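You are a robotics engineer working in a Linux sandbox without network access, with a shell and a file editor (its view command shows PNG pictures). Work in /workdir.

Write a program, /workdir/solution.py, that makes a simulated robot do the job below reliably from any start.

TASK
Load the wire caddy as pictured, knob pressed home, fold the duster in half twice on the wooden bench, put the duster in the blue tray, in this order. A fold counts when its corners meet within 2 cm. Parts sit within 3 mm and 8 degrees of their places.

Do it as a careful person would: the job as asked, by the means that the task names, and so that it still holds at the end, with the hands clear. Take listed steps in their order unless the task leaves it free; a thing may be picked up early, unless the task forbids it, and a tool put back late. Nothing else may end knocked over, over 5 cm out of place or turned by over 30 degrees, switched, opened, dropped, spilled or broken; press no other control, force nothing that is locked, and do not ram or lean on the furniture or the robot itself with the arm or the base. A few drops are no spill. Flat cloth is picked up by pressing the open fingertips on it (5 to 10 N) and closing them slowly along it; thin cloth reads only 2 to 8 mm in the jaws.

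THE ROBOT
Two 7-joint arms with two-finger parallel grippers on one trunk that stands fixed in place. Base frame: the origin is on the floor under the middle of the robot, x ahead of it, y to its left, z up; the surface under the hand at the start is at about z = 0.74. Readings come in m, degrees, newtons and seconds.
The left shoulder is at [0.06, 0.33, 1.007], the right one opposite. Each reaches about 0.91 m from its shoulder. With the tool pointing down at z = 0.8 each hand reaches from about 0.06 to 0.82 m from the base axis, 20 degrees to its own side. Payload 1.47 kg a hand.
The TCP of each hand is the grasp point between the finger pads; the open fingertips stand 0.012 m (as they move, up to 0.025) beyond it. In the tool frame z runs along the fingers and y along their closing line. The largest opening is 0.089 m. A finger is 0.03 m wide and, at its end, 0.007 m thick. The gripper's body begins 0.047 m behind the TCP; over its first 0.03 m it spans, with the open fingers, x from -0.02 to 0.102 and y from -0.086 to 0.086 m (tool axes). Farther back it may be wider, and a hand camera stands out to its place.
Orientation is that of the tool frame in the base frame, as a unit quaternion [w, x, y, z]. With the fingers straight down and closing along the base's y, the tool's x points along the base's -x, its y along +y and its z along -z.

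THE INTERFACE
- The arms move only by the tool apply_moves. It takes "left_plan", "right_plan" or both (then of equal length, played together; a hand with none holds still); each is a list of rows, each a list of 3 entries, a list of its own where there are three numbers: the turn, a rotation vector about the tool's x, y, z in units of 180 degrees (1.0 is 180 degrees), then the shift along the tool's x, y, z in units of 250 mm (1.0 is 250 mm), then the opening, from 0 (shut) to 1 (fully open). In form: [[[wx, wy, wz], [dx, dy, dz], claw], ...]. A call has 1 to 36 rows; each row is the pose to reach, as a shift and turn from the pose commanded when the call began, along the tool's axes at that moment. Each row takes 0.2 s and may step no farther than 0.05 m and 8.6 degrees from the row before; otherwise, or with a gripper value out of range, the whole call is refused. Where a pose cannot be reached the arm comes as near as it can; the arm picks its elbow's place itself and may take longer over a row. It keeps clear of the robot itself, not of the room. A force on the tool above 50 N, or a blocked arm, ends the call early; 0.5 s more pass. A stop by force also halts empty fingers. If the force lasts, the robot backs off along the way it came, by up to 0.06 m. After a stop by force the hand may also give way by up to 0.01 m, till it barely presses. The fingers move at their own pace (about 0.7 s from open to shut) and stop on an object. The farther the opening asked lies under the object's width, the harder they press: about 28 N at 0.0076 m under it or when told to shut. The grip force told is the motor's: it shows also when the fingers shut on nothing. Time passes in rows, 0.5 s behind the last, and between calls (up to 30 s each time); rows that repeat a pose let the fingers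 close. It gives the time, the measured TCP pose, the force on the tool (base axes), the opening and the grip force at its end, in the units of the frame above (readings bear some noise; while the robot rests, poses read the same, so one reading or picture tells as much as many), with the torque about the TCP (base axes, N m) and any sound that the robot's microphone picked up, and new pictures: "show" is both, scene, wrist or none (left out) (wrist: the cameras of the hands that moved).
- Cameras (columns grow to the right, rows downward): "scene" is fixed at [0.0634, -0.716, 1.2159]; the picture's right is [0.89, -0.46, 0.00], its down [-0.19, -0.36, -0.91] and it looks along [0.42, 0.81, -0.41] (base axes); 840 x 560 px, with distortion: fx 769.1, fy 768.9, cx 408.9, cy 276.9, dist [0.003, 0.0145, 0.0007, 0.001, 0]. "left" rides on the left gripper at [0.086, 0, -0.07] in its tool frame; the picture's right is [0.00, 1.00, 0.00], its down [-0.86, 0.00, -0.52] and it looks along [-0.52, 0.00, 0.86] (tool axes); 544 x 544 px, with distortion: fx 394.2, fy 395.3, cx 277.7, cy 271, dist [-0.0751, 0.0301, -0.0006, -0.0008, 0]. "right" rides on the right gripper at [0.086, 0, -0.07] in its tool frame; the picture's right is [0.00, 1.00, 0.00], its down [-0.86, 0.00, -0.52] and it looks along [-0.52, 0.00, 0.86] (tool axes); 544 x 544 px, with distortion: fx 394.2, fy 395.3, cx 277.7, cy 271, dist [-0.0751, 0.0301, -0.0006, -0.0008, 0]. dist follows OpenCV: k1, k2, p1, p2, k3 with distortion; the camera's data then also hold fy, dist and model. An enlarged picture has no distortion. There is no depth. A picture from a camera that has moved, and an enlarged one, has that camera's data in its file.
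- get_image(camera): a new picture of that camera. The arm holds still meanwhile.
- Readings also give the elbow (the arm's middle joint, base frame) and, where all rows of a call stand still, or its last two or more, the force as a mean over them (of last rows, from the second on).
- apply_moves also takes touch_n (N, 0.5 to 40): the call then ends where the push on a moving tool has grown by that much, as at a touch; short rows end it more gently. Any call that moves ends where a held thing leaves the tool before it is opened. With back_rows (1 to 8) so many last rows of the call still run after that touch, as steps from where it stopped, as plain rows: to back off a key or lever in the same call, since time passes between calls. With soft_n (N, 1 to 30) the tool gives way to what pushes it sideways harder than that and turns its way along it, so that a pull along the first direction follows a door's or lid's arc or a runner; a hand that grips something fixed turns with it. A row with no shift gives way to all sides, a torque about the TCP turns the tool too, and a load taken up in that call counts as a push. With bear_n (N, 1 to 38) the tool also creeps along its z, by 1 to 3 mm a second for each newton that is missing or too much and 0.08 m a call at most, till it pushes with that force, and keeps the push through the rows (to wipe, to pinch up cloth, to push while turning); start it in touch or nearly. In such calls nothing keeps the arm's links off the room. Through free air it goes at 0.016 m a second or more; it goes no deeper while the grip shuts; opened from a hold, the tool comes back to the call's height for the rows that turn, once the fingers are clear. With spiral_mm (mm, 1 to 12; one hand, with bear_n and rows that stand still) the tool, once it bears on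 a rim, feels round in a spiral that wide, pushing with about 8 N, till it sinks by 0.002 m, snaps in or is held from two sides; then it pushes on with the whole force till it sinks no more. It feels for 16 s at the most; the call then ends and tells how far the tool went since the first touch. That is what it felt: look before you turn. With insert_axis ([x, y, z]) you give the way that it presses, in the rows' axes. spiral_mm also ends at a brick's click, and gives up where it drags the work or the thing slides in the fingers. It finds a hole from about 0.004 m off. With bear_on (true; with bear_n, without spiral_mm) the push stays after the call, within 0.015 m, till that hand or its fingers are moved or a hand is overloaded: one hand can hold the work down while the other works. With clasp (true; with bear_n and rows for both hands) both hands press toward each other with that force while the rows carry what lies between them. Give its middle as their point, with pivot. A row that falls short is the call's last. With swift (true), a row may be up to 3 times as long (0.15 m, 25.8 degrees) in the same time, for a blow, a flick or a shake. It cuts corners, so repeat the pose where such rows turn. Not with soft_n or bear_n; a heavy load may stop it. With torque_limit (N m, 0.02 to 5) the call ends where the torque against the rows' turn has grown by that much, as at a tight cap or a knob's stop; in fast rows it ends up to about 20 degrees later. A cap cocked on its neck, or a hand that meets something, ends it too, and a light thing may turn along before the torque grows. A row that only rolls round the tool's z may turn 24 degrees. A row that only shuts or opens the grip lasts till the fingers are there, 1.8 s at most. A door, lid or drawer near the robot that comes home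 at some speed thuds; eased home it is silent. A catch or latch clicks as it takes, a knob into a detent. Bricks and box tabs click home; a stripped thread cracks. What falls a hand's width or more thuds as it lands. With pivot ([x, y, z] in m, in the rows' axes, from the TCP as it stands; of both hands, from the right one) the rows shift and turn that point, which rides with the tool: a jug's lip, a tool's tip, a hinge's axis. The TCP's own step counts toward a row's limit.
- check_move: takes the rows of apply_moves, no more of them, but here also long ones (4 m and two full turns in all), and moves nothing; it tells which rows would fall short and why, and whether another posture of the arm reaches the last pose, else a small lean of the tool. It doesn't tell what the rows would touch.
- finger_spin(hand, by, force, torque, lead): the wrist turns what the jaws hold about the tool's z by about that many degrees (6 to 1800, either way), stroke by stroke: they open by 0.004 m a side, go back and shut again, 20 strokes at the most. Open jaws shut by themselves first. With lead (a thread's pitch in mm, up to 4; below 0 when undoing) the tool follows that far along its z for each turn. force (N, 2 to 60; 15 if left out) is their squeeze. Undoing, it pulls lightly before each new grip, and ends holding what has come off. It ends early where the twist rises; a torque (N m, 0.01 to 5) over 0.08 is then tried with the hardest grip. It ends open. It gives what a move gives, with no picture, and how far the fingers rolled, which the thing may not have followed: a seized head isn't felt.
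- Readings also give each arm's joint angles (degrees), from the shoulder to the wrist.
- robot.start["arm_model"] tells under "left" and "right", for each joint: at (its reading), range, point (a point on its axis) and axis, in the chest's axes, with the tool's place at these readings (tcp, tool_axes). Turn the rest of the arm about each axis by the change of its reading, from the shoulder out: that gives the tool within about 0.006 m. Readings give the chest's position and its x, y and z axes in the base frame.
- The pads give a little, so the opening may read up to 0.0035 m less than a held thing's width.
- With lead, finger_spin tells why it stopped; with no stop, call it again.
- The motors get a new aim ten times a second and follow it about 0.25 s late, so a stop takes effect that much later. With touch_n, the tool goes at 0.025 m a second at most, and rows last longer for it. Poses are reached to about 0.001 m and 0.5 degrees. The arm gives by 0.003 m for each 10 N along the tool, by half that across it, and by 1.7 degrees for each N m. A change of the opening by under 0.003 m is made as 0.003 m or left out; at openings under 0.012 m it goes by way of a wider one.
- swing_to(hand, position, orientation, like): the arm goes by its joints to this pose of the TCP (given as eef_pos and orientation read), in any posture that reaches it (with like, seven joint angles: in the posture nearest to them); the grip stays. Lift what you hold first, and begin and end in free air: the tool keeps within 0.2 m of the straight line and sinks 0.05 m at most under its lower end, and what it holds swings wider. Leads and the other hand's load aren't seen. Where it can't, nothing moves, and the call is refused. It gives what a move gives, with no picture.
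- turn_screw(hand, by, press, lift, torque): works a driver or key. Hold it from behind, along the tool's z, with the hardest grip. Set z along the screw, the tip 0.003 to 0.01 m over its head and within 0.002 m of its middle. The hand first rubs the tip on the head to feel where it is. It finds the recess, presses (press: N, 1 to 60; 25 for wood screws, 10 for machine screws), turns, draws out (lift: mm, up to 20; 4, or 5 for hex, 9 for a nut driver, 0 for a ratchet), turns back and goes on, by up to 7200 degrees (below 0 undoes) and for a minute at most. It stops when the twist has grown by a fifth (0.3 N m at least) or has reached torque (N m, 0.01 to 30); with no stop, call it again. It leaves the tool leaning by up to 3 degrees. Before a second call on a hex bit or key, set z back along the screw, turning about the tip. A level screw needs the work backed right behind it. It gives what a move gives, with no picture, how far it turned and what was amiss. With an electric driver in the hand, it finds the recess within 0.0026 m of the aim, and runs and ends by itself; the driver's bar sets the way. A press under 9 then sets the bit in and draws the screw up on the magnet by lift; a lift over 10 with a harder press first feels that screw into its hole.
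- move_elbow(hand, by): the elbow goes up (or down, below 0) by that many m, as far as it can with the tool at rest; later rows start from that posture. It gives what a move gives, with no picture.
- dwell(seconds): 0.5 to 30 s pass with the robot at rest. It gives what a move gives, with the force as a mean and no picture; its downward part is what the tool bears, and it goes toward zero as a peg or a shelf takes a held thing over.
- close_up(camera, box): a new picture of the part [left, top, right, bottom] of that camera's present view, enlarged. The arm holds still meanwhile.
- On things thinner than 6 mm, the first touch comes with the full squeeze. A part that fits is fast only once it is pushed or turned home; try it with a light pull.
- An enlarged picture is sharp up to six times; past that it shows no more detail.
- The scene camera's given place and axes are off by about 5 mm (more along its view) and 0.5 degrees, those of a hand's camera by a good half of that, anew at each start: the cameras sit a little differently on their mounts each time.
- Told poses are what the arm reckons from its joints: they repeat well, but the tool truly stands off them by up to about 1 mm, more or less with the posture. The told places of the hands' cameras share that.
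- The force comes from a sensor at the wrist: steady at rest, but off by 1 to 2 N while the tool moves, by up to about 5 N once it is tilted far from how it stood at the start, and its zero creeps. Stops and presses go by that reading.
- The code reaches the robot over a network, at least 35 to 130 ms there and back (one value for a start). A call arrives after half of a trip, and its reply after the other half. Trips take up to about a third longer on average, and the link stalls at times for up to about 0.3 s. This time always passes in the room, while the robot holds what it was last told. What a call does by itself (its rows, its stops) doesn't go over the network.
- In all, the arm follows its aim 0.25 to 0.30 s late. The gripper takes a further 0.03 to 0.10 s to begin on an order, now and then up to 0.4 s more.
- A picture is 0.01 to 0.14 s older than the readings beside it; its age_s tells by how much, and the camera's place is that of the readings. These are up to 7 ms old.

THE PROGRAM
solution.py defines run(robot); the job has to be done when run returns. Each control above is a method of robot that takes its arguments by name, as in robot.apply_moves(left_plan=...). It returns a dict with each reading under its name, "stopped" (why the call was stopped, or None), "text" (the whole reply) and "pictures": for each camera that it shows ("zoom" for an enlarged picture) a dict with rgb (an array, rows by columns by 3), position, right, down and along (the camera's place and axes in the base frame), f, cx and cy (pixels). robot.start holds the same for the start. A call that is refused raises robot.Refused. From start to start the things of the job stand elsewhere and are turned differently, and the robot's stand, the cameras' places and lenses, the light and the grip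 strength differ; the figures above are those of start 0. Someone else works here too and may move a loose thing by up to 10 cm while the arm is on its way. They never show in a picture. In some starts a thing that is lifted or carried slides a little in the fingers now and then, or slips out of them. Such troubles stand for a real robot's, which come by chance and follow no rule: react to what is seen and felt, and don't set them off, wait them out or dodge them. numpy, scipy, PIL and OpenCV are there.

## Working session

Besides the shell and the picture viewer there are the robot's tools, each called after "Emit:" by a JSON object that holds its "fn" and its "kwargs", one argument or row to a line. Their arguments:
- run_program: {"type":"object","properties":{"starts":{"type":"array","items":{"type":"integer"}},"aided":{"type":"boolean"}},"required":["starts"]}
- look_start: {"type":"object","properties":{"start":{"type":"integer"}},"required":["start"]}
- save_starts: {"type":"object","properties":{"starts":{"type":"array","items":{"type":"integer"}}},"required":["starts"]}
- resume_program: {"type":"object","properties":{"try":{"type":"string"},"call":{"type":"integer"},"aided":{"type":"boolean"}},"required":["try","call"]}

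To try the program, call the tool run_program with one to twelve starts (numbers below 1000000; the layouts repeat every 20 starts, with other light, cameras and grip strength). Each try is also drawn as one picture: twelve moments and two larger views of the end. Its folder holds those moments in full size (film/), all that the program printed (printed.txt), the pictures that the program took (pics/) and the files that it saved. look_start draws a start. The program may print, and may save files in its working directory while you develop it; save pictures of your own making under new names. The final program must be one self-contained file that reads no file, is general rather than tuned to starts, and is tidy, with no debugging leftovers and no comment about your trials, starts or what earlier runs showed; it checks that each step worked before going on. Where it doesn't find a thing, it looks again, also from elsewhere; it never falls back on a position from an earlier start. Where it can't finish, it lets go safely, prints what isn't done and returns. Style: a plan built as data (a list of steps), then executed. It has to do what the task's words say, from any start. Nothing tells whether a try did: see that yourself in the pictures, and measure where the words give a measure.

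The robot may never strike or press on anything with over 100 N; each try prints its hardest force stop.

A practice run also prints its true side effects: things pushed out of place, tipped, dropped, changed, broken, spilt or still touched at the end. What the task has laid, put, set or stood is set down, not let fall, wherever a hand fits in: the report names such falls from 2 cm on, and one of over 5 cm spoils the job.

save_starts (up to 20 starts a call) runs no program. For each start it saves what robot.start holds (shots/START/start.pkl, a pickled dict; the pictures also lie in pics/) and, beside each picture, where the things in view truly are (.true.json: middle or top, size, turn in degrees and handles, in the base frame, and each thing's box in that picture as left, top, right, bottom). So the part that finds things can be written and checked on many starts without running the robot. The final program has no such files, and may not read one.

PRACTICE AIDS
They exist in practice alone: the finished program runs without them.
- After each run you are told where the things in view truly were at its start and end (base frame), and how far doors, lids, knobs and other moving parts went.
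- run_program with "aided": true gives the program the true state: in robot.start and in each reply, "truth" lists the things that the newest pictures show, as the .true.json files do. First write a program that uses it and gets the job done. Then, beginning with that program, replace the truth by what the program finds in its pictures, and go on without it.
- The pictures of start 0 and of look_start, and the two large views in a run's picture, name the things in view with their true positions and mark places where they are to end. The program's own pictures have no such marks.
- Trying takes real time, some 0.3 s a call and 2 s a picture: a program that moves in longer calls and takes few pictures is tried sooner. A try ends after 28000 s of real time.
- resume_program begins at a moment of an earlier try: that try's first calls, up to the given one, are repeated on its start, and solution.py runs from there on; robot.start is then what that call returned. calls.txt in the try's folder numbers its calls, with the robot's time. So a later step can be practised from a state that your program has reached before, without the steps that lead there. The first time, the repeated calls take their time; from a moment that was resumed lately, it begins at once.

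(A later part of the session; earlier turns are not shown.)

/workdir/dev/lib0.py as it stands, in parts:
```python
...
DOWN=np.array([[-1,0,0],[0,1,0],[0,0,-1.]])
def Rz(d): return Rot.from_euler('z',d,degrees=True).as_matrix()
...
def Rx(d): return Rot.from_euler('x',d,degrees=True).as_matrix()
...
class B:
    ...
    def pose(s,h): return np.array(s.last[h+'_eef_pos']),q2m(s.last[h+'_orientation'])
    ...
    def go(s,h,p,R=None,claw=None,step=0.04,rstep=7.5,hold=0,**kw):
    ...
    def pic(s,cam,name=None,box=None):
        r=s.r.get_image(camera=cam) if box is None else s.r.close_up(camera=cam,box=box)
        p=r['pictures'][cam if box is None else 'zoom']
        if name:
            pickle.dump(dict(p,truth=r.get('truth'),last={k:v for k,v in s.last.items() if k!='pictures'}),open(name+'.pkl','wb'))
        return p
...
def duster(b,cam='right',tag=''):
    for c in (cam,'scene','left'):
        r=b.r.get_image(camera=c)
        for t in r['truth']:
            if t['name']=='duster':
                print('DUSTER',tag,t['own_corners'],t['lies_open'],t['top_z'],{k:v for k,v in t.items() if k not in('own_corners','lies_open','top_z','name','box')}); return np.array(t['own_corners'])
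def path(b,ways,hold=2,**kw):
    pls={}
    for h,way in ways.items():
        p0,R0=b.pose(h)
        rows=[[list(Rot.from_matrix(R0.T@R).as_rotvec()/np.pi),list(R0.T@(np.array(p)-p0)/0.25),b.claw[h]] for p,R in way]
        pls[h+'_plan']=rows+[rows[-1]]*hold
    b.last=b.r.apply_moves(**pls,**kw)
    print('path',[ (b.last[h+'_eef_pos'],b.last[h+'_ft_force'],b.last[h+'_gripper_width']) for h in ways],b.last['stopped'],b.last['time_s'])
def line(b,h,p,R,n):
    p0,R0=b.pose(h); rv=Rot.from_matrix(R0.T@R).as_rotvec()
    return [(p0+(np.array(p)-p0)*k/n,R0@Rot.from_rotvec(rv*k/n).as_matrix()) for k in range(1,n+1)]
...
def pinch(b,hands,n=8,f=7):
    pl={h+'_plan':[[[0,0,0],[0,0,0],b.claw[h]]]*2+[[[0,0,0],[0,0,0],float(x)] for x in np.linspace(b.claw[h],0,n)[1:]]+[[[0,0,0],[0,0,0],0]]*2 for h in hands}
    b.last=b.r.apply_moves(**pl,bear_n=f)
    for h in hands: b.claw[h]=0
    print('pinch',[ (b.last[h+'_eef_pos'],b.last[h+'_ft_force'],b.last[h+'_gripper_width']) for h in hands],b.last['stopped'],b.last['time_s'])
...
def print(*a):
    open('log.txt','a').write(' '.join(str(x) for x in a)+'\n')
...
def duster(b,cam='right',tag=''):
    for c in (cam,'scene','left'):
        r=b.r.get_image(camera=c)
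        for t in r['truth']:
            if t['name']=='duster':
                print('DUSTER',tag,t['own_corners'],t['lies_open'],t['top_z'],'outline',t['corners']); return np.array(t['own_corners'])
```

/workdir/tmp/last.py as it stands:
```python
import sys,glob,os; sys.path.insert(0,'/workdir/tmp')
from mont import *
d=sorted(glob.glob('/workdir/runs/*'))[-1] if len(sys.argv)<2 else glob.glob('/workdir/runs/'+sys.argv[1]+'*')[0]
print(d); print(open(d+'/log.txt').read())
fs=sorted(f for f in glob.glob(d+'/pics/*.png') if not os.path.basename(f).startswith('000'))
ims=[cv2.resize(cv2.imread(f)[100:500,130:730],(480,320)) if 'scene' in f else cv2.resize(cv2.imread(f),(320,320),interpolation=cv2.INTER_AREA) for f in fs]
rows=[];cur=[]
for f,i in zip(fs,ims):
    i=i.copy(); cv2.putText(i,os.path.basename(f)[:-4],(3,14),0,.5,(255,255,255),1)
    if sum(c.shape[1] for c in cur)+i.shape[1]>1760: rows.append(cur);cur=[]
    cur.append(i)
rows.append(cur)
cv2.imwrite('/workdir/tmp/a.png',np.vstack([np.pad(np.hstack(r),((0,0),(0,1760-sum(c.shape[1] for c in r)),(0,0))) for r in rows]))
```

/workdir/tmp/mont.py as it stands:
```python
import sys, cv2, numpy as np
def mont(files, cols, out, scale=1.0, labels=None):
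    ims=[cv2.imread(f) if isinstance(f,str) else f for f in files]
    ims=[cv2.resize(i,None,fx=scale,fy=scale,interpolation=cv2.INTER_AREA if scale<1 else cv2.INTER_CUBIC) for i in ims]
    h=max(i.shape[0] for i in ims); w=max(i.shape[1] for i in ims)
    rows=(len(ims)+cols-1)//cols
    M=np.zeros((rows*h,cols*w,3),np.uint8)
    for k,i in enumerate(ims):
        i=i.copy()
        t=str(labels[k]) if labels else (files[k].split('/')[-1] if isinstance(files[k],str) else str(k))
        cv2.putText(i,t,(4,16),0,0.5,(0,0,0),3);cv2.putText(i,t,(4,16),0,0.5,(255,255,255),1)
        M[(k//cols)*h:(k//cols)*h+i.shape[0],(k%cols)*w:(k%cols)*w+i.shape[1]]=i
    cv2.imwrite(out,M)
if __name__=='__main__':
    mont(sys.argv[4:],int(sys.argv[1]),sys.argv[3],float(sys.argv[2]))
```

View /workdir/tmp/a.png

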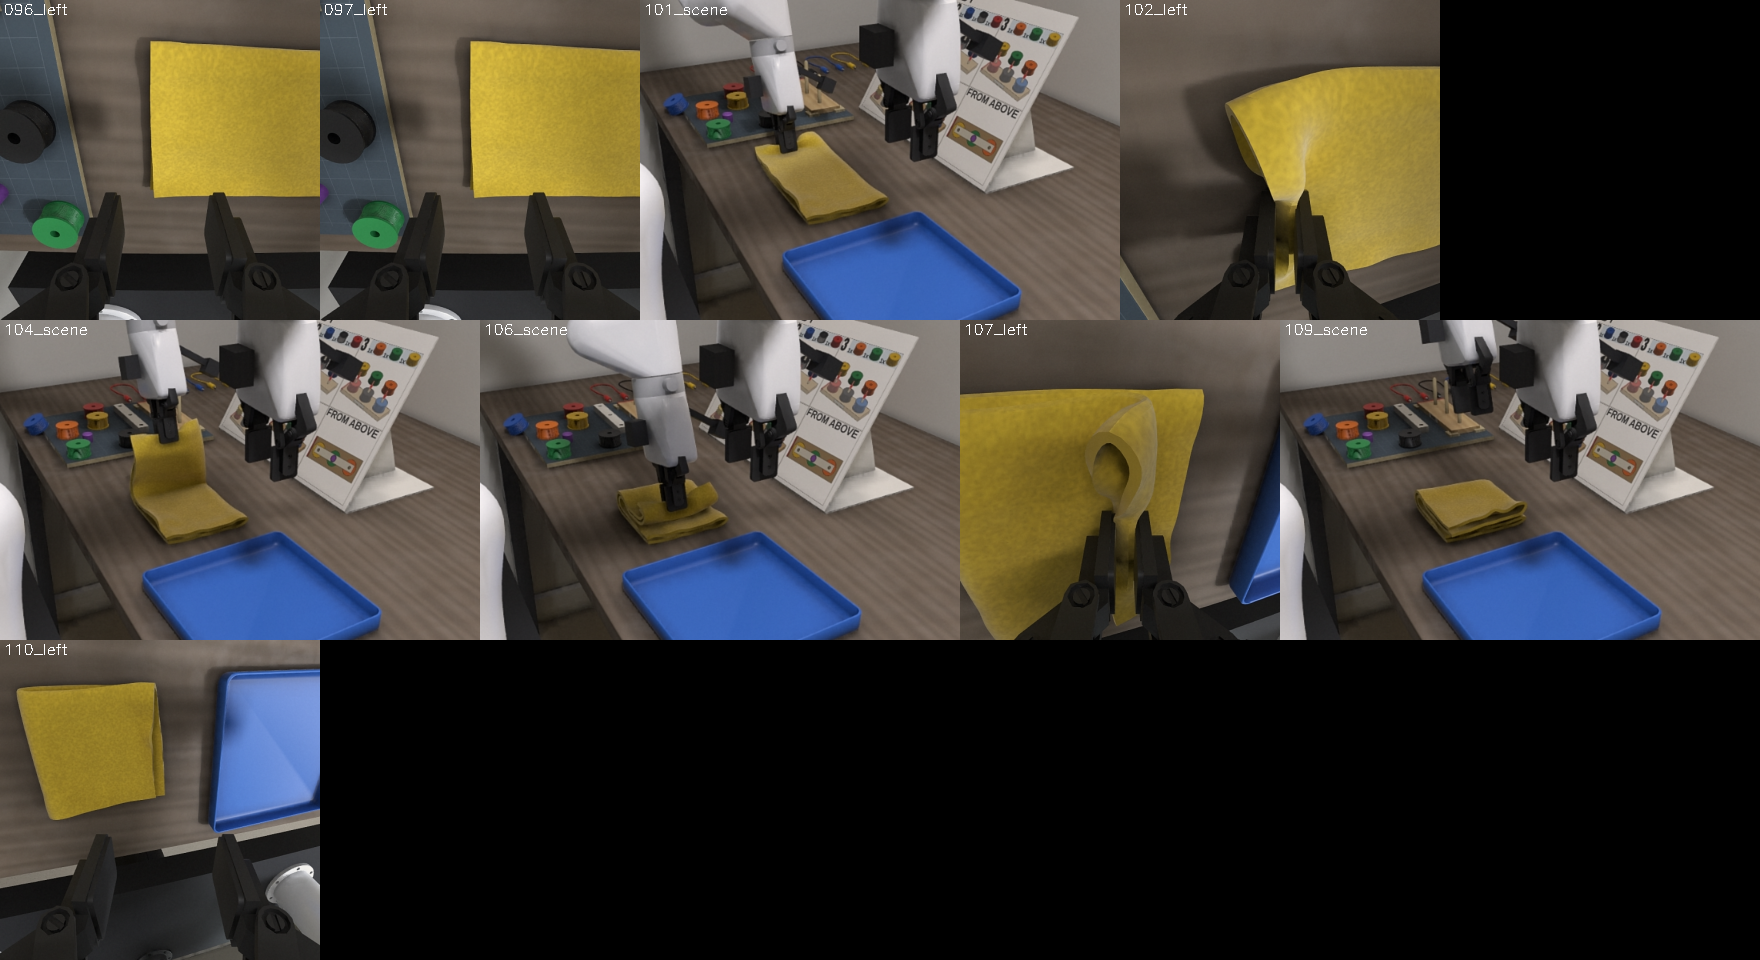

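Emit:
{"fn": "resume_program", "kwargs": {
  "try": "007_start0",
  "call": 78,
  "aided": true
}}

```text
start 0: the program ran to its end; ended at 134 s after 13 calls; force stops 0; side effects: none; picture: runs/009_start0/film.png
truly, at the start (base frame, m): wire reel middle [0.408, 0.529, 0.763], turned -90.0 degrees; wire reel middle [0.424, 0.344, 0.763], turned -171.0 degrees; wire reel middle [0.281, 0.517, 0.76], turned -162.0 degrees; wire reel middle [0.398, 0.469, 0.763], turned -6.0 degrees; wire reel middle [0.321, 0.338, 0.763], turned 103.0 degrees; wire reel middle [0.328, 0.445, 0.763], turned -90.0 degrees; top bar middle [0.469, 0.467, 0.758], turned -90.0 degrees; knob middle [0.355, 0.397, 0.759], turned -98.0 degrees; duster middle [0.46, 0.151, 0.758], its own corners [[0.4, 0.165, 0.743], [0.442, 0.083, 0.743], [0.553, 0.069, 0.743], [0.481, 0.3, 0.746]], 44% lying open; wooden bench top [0.645, 0.165, 0.74], turned -90.0 degrees; blue tray top [0.39, -0.197, 0.744], turned -88.0 degrees; wire caddy leaflet middle [0.725, 0.152, 0.873], turned -89.0 degrees; wire caddy board middle [0.44, 0.445, 0.748], turned -90.0 degrees; wire caddy middle [0.545, 0.445, 0.793], turned -90.0 degrees; blue tray middle [0.39, -0.197, 0.752], turned -88.0 degrees; red plug middle [0.519, 0.626, 0.746], turned -1.0 degrees
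truly, at the end (base frame, m): wire reel middle [0.408, 0.529, 0.763], turned -90.0 degrees; wire reel middle [0.424, 0.344, 0.763], turned -171.0 degrees; wire reel middle [0.281, 0.517, 0.76], turned -162.0 degrees; wire reel middle [0.398, 0.469, 0.763], turned -6.0 degrees; wire reel middle [0.321, 0.338, 0.763], turned 103.0 degrees; wire reel middle [0.328, 0.445, 0.763], turned -90.0 degrees; top bar middle [0.469, 0.467, 0.758], turned -90.0 degrees; knob middle [0.355, 0.397, 0.759], turned -98.0 degrees; duster middle [0.41, 0.081, 0.756], its own corners [[0.354, 0.084, 0.774], [0.34, 0.029, 0.744], [0.339, 0.032, 0.75], [0.354, 0.078, 0.783]], 23% lying open; blue tray top [0.39, -0.197, 0.744], turned -88.0 degrees; blue tray middle [0.39, -0.197, 0.752], turned -88.0 degrees; wire caddy leaflet middle [0.725, 0.152, 0.873], turned -89.0 degrees; green plug middle [0.749, -0.295, 0.746], turned -180.0 degrees; wire caddy board middle [0.44, 0.445, 0.748], turned -90.0 degrees; green plug middle [0.791, -0.295, 0.746], turned 0.0 degrees
```

```bash
cd /workdir && python3 tmp/last.py; cp tmp/a.png tmp/b.png; cat runs/008_start0/calls.txt | tail -16
```

```text
/workdir/runs/009_start0
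DUSTER pre2 [[0.356, 0.245, 0.748], [0.352, -0.021, 0.744], [0.35, -0.019, 0.75], [0.352, 0.241, 0.755]] 0.5 0.758 outline [[0.356, 0.245, 0.748], [0.352, -0.021, 0.744], [0.481, -0.023, 0.752], [0.485, 0.242, 0.75]]
go left [0.412 0.205 0.777] -> [0.4117 0.2047 0.7776] F [0.1, -0.1, 0.2] w 0.0484 None t 121.9
pinch [([0.414, 0.2041, 0.7718], [0.9, -0.8, 7.5], 0.0096)] None 125.3
DUSTER pinched2 [[0.362, 0.235, 0.743], [0.347, -0.003, 0.744], [0.345, 0.0, 0.75], [0.361, 0.235, 0.752]] 0.46 0.775 outline [[0.347, -0.003, 0.744], [0.476, -0.012, 0.752], [0.47, 0.247, 0.754], [0.361, 0.235, 0.752]]
path [([0.4123, 0.1263, 0.8618], [0.3, 0.2, 0.1], 0.0092)] None 127.8
DUSTER mid2 [[0.359, 0.147, 0.818], [0.345, 0.002, 0.744], [0.343, 0.004, 0.749], [0.361, 0.159, 0.838]] 0.29 0.86 outline [[0.345, 0.002, 0.744], [0.474, -0.005, 0.752], [0.465, 0.168, 0.824], [0.361, 0.159, 0.838]]
path [([0.4147, 0.048, 0.7912], [0.7, -0.8, 2.6], 0.0088)] None 130.5
DUSTER end2 [[0.361, 0.07, 0.767], [0.344, 0.006, 0.744], [0.343, 0.008, 0.75], [0.36, 0.075, 0.773]] 0.23 0.793 outline [[0.344, 0.006, 0.744], [0.47, -0.003, 0.752], [0.478, 0.114, 0.749], [0.347, 0.115, 0.759]]
path [([0.4143, 0.0488, 0.9392], [0.1, -0.2, -0.1], 0.0532)] None 133.6
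DUSTER up2 [[0.354, 0.084, 0.774], [0.34, 0.029, 0.744], [0.339, 0.032, 0.75], [0.354, 0.078, 0.783]] 0.23 0.788 outline [[0.34, 0.029, 0.744], [0.469, 0.017, 0.751], [0.477, 0.136, 0.749], [0.346, 0.139, 0.758]]
real 90.64551520347595

76 116.7 s get_image
77 120.1 s apply_moves
78 120.3 s get_image
79 120.5 s get_image
80 121.9 s apply_moves
81 127.1 s apply_moves
82 127.2 s get_image
83 127.3 s get_image
84 129.6 s apply_moves
85 129.7 s get_image
86 132.3 s apply_moves
87 132.4 s get_image
88 132.6 s get_image
89 135.4 s apply_moves
90 135.5 s get_image
91 135.6 s get_image
```

```bash
cd /workdir && cat >> dev/lib0.py <<'EOF'
def edge_pose(edge,inward,yaw,tilt,w,out=0.008,lift=0.003):
    """tool pose with the outer finger on the table `out` outside the edge point"""
    inward=np.array([inward[0],inward[1],0.]); ax=np.cross(inward,[0,0,1.])
    R=Rot.from_rotvec(ax*np.radians(tilt)).as_matrix()@Rz(yaw)@DOWN
    across=inward*np.cos(np.radians(tilt))+np.array([0,0,np.sin(np.radians(tilt))])
    outer=np.array([edge[0],edge[1],0.74+lift+0.007*np.sin(np.radians(tilt))])-inward*out
    return outer+across*w/2-R[:,2]*np.interp(w,[0,.008,.022,.0448,.0668,.0888],[.0242,.025,.025,.0237,.0194,.0122]),R
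def tiparc(p,R,tip1,R1,n=16,h=0.085):
    t0=p+R[:,2]*0.025; rv=Rot.from_matrix(R1@R.T).as_rotvec(); out=[]
    for k in range(1,n+1):
        s=k/n; c=(1-np.cos(np.pi*s))/2; q=t0+(tip1-t0)*c; q[2]=t0[2]+(tip1[2]-t0[2])*s+h*np.sin(np.pi*s)
        Rk=Rot.from_rotvec(rv*s).as_matrix()@R
        out.append((q-Rk[:,2]*0.025,Rk))
    return out
EOF
cat > dev/exp_fold2b.py <<'EOF'
def run(robot):
    b=B(robot); t0=time.time()
    C=duster(b,'left','pre2')
    x=(C[0,0]+C[3,0])/2+0.058; ye=(C[0,1]+C[3,1])/2
    g,R=edge_pose([x,ye],[0,-1],-180,18,0.042)
    b.go('left',g,R,claw=0.042/0.0888,hold=1)
    pinch(b,['left'],f=8); C=duster(b,'scene','pinched2')
    p,R=b.pose('left')
    a=tiparc(p,R,np.array([p[0],(C[1,1]+C[2,1])/2+0.036,0.762]),Rx(35)@Rz(-180)@DOWN)
    path(b,{'left':a}); duster(b,'scene','end2');b.pic('left')
    b.claw['left']=0.4;h='left'
    p,R=b.pose(h)
    path(b,{h:[(p,R)]*3+[(p-R[:,2]*0.012*k,R) for k in range(1,5)]+[(p-R[:,2]*0.048+np.array([0,0.015,0.02])*k,R) for k in range(1,8)]},hold=0); C=duster(b,'scene','up2')
    b.go('left',[0.40,0.35,0.98],Rz(-180)@DOWN)
    print('real',time.time()-t0)
    h='right'
    e=C.mean(0)+[0.05,0,0]
    g,R=edge_pose(e,[0,1],-180,25,0.055)
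    b.go(h,g+[0,0,0.06],R,claw=0.055/0.0888); b.pic(h)
    b.go(h,g,R,hold=1,step=0.015)
    pinch(b,[h],f=9); duster(b,'scene','pinched3'); b.pic(h)
    p,R=b.pose(h)
    b.go(h,p+[0,0.02,0.16],R,step=0.02); duster(b,'scene','lifted'); b.pic(h)
    ty=-0.197
    b.go(h,[0.385,ty+0.05,p[2]+0.16],R,step=0.03,hold=2); duster(b,'scene','over')
    way=line(b,h,[0.385,ty+0.05,p[2]+0.11],R,3)
    way+=[(np.array([0.385,ty+0.05-0.10*s,p[2]+0.11-0.095*s]),R) for s in np.linspace(0,1,11)[1:]]
    path(b,{h:way}); duster(b,'scene','laid'); b.pic(h)
    b.claw[h]=0.55; p,R=b.pose(h)
    path(b,{h:[(p,R)]*3+[(p-R[:,2]*0.012*k,R) for k in range(1,5)]+[(p-R[:,2]*0.048+np.array([0,0,0.02])*k,R) for k in range(1,8)]},hold=0); C=duster(b,'scene','end'); b.pic(h)
    print('real',time.time()-t0)
EOF
cat dev/lib0.py dev/exp_fold2b.py > solution.py
```

```text
(no output)
```

Emit:
{"fn": "resume_program", "kwargs": {
  "try": "007_start0",
  "call": 78,
  "aided": true
}}

```text
start 0: the program ran to its end; ended at 159 s after 27 calls; force stops 0; side effects: none; picture: runs/010_start0/film.png
truly, at the start (base frame, m): wire reel middle [0.408, 0.529, 0.763], turned -90.0 degrees; wire reel middle [0.424, 0.344, 0.763], turned -171.0 degrees; wire reel middle [0.281, 0.517, 0.76], turned -162.0 degrees; wire reel middle [0.398, 0.469, 0.763], turned -6.0 degrees; wire reel middle [0.321, 0.338, 0.763], turned 103.0 degrees; wire reel middle [0.328, 0.445, 0.763], turned -90.0 degrees; top bar middle [0.469, 0.467, 0.758], turned -90.0 degrees; knob middle [0.355, 0.397, 0.759], turned -98.0 degrees; duster middle [0.46, 0.151, 0.758], its own corners [[0.4, 0.165, 0.743], [0.442, 0.083, 0.743], [0.553, 0.069, 0.743], [0.481, 0.3, 0.746]], 44% lying open;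 wooden bench top [0.645, 0.165, 0.74], turned -90.0 degrees; blue tray top [0.39, -0.197, 0.744], turned -88.0 degrees; wire caddy leaflet middle [0.725, 0.152, 0.873], turned -89.0 degrees; wire caddy board middle [0.44, 0.445, 0.748], turned -90.0 degrees; wire caddy middle [0.545, 0.445, 0.793], turned -90.0 degrees; blue tray middle [0.39, -0.197, 0.752], turned -88.0 degrees; red plug middle [0.519, 0.626, 0.746], turned -1.0 degrees
truly, at the end (base frame, m): wire reel middle [0.408, 0.529, 0.763], turned -90.0 degrees; wire reel middle [0.424, 0.344, 0.763], turned -171.0 degrees; wire reel middle [0.281, 0.517, 0.76], turned -162.0 degrees; wire reel middle [0.398, 0.469, 0.763], turned -6.0 degrees; wire reel middle [0.321, 0.338, 0.763], turned 103.0 degrees; wire reel middle [0.328, 0.445, 0.763], turned -90.0 degrees; top bar middle [0.469, 0.467, 0.758], turned -90.0 degrees; knob middle [0.355, 0.397, 0.759], turned -98.0 degrees; duster middle [0.396, -0.204, 0.756], its own corners [[0.333, -0.258, 0.764], [0.333, -0.268, 0.747], [0.335, -0.272, 0.753], [0.335, -0.268, 0.759]], 27% lying open; wooden bench top [0.645, 0.165, 0.74], turned -90.0 degrees; blue tray top [0.39, -0.197, 0.744], turned -88.0 degrees; blue tray middle [0.39, -0.197, 0.752], turned -88.0 degrees; wire caddy board middle [0.44, 0.445, 0.748], turned -90.0 degrees; wire caddy middle [0.545, 0.445, 0.793], turned -90.0 degrees; red plug middle [0.519, 0.626, 0.746], turned -1.0 degrees; red plug middle [0.561, 0.626, 0.746], turned -179.0 degrees
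```

```bash
cd /workdir && python3 tmp/last.py
```

```text
/workdir/runs/010_start0
DUSTER pre2 [[0.356, 0.245, 0.748], [0.352, -0.021, 0.744], [0.35, -0.019, 0.75], [0.352, 0.241, 0.755]] 0.5 0.758 outline [[0.356, 0.245, 0.748], [0.352, -0.021, 0.744], [0.481, -0.023, 0.752], [0.485, 0.242, 0.75]]
go left [0.412  0.2384 0.7743] -> [0.4122 0.2383 0.7744] F [0.0, 0.9, 0.8] w 0.0416 None t 121.9
pinch [([0.4134, 0.2347, 0.7692], [0.4, -0.2, 8.3], 0.0112)] None 125.1
DUSTER pinched2 [[0.364, 0.252, 0.747], [0.35, -0.016, 0.744], [0.349, -0.013, 0.75], [0.36, 0.248, 0.759]] 0.49 0.763 outline [[0.364, 0.252, 0.747], [0.35, -0.016, 0.744], [0.479, -0.02, 0.752], [0.479, 0.246, 0.755]]
path [([0.4119, 0.0197, 0.8111], [0.1, -1.4, -0.9], 0.0108)] None 128.9
DUSTER end2 [[0.36, 0.041, 0.808], [0.35, -0.013, 0.744], [0.349, -0.011, 0.75], [0.355, 0.022, 0.807]] 0.26 0.808 outline [[0.349, 0.118, 0.751], [0.35, -0.013, 0.744], [0.48, -0.017, 0.751], [0.482, 0.116, 0.75]]
path [([0.4123, 0.0129, 0.8256], [0.0, -1.1, -0.6], 0.0356)] None 131.0
DUSTER up2 [[0.352, -0.001, 0.761], [0.35, -0.013, 0.744], [0.349, -0.011, 0.749], [0.351, -0.009, 0.755]] 0.27 0.773 outline [[0.349, 0.118, 0.751], [0.35, -0.013, 0.744], [0.48, -0.017, 0.751], [0.482, 0.115, 0.75]]
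go left [0.4  0.35 0.98] -> [0.398  0.3501 0.979 ] F [0.1, -0.4, 0.3] w 0.0356 None t 133.7
real 53.62927031517029
go right [ 4.005e-01 -8.000e-04  8.373e-01] -> [ 0.4001 -0.0012  0.8366] F [-0.7, -0.2, 0.0] w 0.0548 None t 135.5
go right [ 0.4005 -0.0008  0.7773] -> [ 0.4014 -0.0008  0.7776] F [-0.7, 0.1, 0.2] w 0.0548 None t 137.3
pinch [([0.4033, 0.0098, 0.7689], [-1.1, 1.9, 11.3], 0.012)] None 145.5
DUSTER pinched3 [[0.358, 0.007, 0.776], [0.363, -0.009, 0.743], [0.356, -0.007, 0.764], [0.359, 0.0, 0.775]] 0.23 0.777 outline [[0.356, -0.007, 0.764], [0.472, -0.015, 0.749], [0.483, 0.114, 0.754], [0.35, 0.116, 0.757]]
go right [0.4033 0.0298 0.9289] -> [0.4022 0.028  0.9218] F [-0.7, 0.1, -0.6] w 0.0108 None t 148.2
DUSTER lifted [[0.355, 0.031, 0.931], [0.366, 0.008, 0.894], [0.354, 0.015, 0.921], [0.357, 0.022, 0.93]] 0.11 0.931 outline [[0.347, 0.066, 0.831], [0.354, 0.015, 0.921], [0.458, -0.006, 0.906], [0.476, 0.069, 0.816]]
go right [ 0.385  -0.147   0.9289] -> [ 0.385  -0.1472  0.9278] F [-0.6, 0.0, -0.5] w 0.0108 None t 150.7
DUSTER over [[0.338, -0.146, 0.936], [0.35, -0.167, 0.9], [0.338, -0.161, 0.926], [0.339, -0.154, 0.935]] 0.13 0.936 outline [[0.331, -0.096, 0.841], [0.338, -0.161, 0.926], [0.44, -0.182, 0.909], [0.462, -0.095, 0.828]]
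path [([0.3855, -0.2468, 0.7846], [-0.2, 0.4, 0.4], 0.0108)] None 154.4
DUSTER laid [[0.338, -0.248, 0.792], [0.346, -0.264, 0.756], [0.339, -0.264, 0.779], [0.34, -0.255, 0.791]] 0.24 0.793 outline [[0.339, -0.264, 0.779], [0.45, -0.271, 0.758], [0.465, -0.143, 0.758], [0.332, -0.139, 0.758]]
path [([0.3849, -0.2669, 0.9676], [-0.5, 0.2, -0.3], 0.0488)] None 158.6
DUSTER end [[0.333, -0.258, 0.764], [0.333, -0.268, 0.747], [0.335, -0.272, 0.753], [0.335, -0.268, 0.759]] 0.27 0.776 outline [[0.332, -0.138, 0.755], [0.335, -0.272, 0.753], [0.463, -0.271, 0.748], [0.465, -0.141, 0.755]]
real 188.77698802947998
```

View /workdir/tmp/a.png

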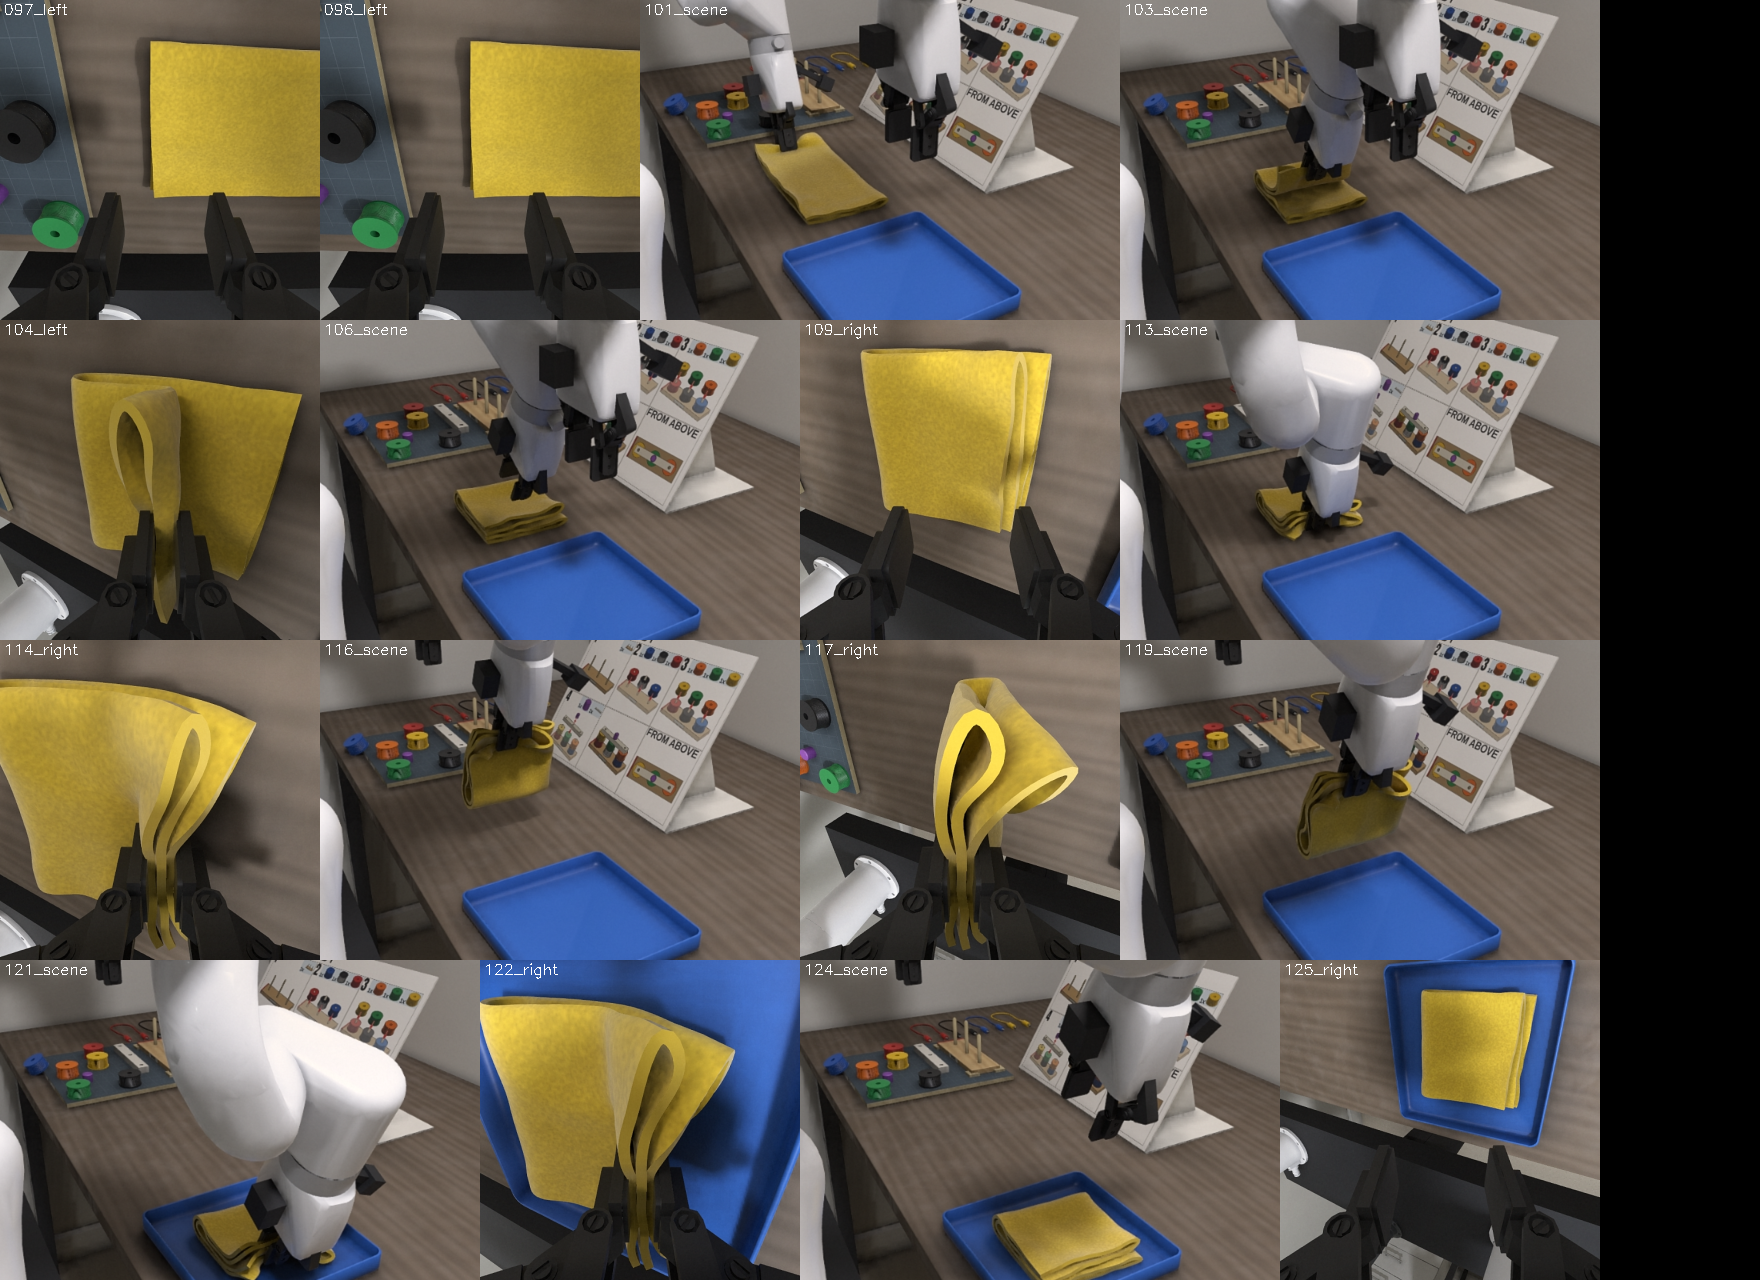

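```bash
cd /workdir && cat dev/v0.py && cat dev/fingers_fit2.py | head -90 && python3 - <<'EOF'
import pickle,sys,cv2,numpy as np
sys.path.insert(0,'tmp')
from mont import *
ims=[]
for f in ['runs/002_start0/leaf.pkl','runs/002_start0/caddy.pkl','runs/005_start1/cad90.pkl','runs/005_start1/cad20.pkl','runs/005_start1/part0.pkl','runs/005_start7/part1.pkl']:
    p=pickle.load(open(f,'rb')); ims.append(p['rgb'][:,:,::-1].copy())
mont(ims,3,'tmp/a.png',1.1)
p=pickle.load(open('runs/005_start1/survey.pkl','rb'))
print([k for k in p])
for t in p['truth']: print(t)
EOF
```

```text
import numpy as np, cv2, pickle, json
from scipy.spatial.transform import Rotation
from scipy.optimize import least_squares
from scipy import ndimage
def q2m(q): return Rotation.from_quat([q[1],q[2],q[3],q[0]]).as_matrix()
def proj(pic,Pc):
    k1,k2,p1,p2,k3=pic['dist']; x=Pc[...,0]/Pc[...,2]; y=Pc[...,1]/Pc[...,2]; r=x*x+y*y
    g=1+r*(k1+r*(k2+r*k3))
    return np.stack([pic['f']*(x*g+2*p1*x*y+p2*(r+2*x*x))+pic['cx'],pic['fy']*(y*g+p1*(r+2*y*y)+2*p2*x*y)+pic['cy']],-1)
exec(open('fingers_fit.py').read().split("P,T=pts(g)\nfor i")[0])
g,C=pickle.load(open('fing.pkl','rb')); BA=pickle.load(open('ba.pkl','rb'))
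known={}
for s in (4,5,9,12):
    V=[pickle.load(open(f'../runs/006_start{s}/v{k}.pkl','rb'))['rgb'] for k in range(3)]
    known[2*s]=(BA[s,'eef']+BA[s,'cam'])/2
NP[2]=3
def segs(g):
    zp,xf,zb,xn,y1,y2,_=g/1000
    return [((0.011,W,zp),(-0.010,W,zp)),((xf,W,0.007),(xf,W,-0.028)),((xn,W+0.0035,zb),(xn,W+0.0065,zb)),((xn,W+y1,0.0105),(xn,W+y1,0.0005)),((xn,W+y2,-0.006),(xn,W+y2,-0.019))]
C=np.c_[C,np.zeros(40)]
px0=px
def px(pic,P,c): return px0(pic,P,c[:6])
from scipy.sparse import lil_matrix
for use in (0,1):
 for reach in (3,2):
    P,T=pts(g); obs=[]
    for i,pic in enumerate(pics):
        u,n=normals(pic,P,T,C[i]); st=np.arange(-reach,reach+.01,.25)
        q=u[:,None]+n[:,None]*st[None,:,None]
        d=samp(G[i],q+n[:,None]*0.75)-samp(G[i],q-n[:,None]*0.75); k=d.argmax(1)
        w=np.maximum(d-0.6*d.max(1)[:,None],0)*(np.abs(st[None]-st[k][:,None])<1.6); e=(w*st).sum(1)/(w.sum(1)+1e-9)
        obs.append((u+n*e[:,None],n,(d.max(1)>6)*1.0))
    def res(x):
        g=x[:7];c=x[7:].reshape(40,7);P,_=pts(g)
        r=[(((px(pics[i],P,c[i])-obs[i][0])*obs[i][1]).sum(1)+c[i,6])*obs[i][2]/0.6 for i in range(40)]
        pr=c/[1.5,1.5,3,.15,.15,.15,.4]
        if use:
            for i,k in known.items(): pr[i,:6]=(c[i,:6]-k)/[.4,.4,.5,.1,.1,.1]
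        return np.r_[np.concatenate(r),pr.ravel(),(g-[11.,-14,12.2,14.5,9,10,0])/2]
    n=len(P);J=lil_matrix((40*n+287,287));J[:,:7]=1
    for i in range(40): J[i*n:(i+1)*n,7+7*i:14+7*i]=1;J[40*n+7*i:40*n+7*i+7,7+7*i:14+7*i]=1
    r=least_squares(res,np.r_[g,C.ravel()],jac_sparsity=J,loss='soft_l1',max_nfev=30,x_scale='jac')
    g=r.x[:7];C=r.x[7:].reshape(40,7)
 print(g,np.median(np.abs(r.fun[:40*n]))*0.6,C.mean(0),C.std(0))
 for i,k in known.items(): print(C[i],C[i,:6]-k)
['position', 'right', 'down', 'along', 'f', 'cx', 'cy', 'fy', 'dist', 'model', 'age_s', 'rgb', 'truth', 'last']
{'name': 'wire reel', 'centre': [0.408, 0.429, 0.763], 'size': [0.044, 0.042, 0.024], 'yaw': -90.0, 'tilt': 0, 'foot_top_z': [0.751, 0.775]}
{'name': 'wire reel', 'centre': [0.449, 0.491, 0.759], 'size': [0.044, 0.042, 0.024], 'yaw': -2.0, 'tilt': 23, 'foot_top_z': [0.74, 0.779]}
{'name': 'wire reel', 'centre': [0.279, 0.463, 0.759], 'size': [0.044, 0.042, 0.024], 'yaw': -16.0, 'tilt': 23, 'foot_top_z': [0.738, 0.781]}
{'name': 'wire reel', 'centre': [0.408, 0.345, 0.763], 'size': [0.044, 0.042, 0.024], 'yaw': -90.0, 'tilt': 0, 'foot_top_z': [0.751, 0.775]}
{'name': 'wire reel', 'centre': [0.373, 0.247, 0.763], 'size': [0.044, 0.042, 0.024], 'yaw': 178.0, 'tilt': 0, 'foot_top_z': [0.751, 0.775]}
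{'name': 'wire reel', 'centre': [0.299, 0.364, 0.763], 'size': [0.044, 0.042, 0.024], 'yaw': 95.0, 'tilt': 0, 'foot_top_z': [0.751, 0.775]}
{'name': 'top bar', 'centre': [0.469, 0.367, 0.758], 'size': [0.16, 0.022, 0.014], 'yaw': -90.0, 'tilt': 0, 'foot_top_z': [0.751, 0.765]}
{'name': 'knob', 'centre': [0.365, 0.489, 0.75], 'size': [0.02, 0.02, 0.017], 'yaw': 2.0, 'tilt': 90, 'foot_top_z': [0.737, 0.762]}
{'name': 'duster', 'centre': [0.46, 0.051, 0.758], 'corners': [[0.389, 0.106, 0.752], [0.417, -0.033, 0.764], [0.565, -0.007, 0.743], [0.481, 0.2, 0.746]], 'top_z': 0.801, 'own_corners': [[0.4, 0.065, 0.743], [0.442, -0.017, 0.743], [0.553, -0.031, 0.743], [0.481, 0.2, 0.746]], 'lies_open': 0.44}
{'name': 'wooden bench', 'top': [0.645, 0.065, 0.74], 'size': [1.34, 0.79], 'yaw': -90.0}
{'name': 'blue tray', 'top': [0.398, -0.299, 0.744], 'size': [0.203, 0.203], 'yaw': -88.0}
{'name': 'wire caddy board', 'centre': [0.44, 0.345, 0.748], 'size': [0.27, 0.3, 0.017], 'yaw': -90.0, 'tilt': 0, 'foot_top_z': [0.74, 0.757]}
{'name': 'wire caddy leaflet', 'centre': [0.707, 0.031, 0.873], 'size': [0.42, 0.193, 0.265], 'yaw': -90.0, 'tilt': 0, 'foot_top_z': [0.74, 1.005]}
{'name': 'wire caddy', 'centre': [0.545, 0.345, 0.793], 'size': [0.196, 0.064, 0.085], 'yaw': -90.0, 'tilt': 0, 'foot_top_z': [0.751, 0.836]}
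{'name': 'red plug', 'centre': [0.519, 0.526, 0.746], 'size': [0.012, 0.012, 0.045], 'yaw': -1.0, 'tilt': 90, 'foot_top_z': [0.74, 0.752]}
{'name': 'red plug', 'centre': [0.561, 0.526, 0.746], 'size': [0.012, 0.012, 0.045], 'yaw': -179.0, 'tilt': 90, 'foot_top_z': [0.74, 0.752]}
```

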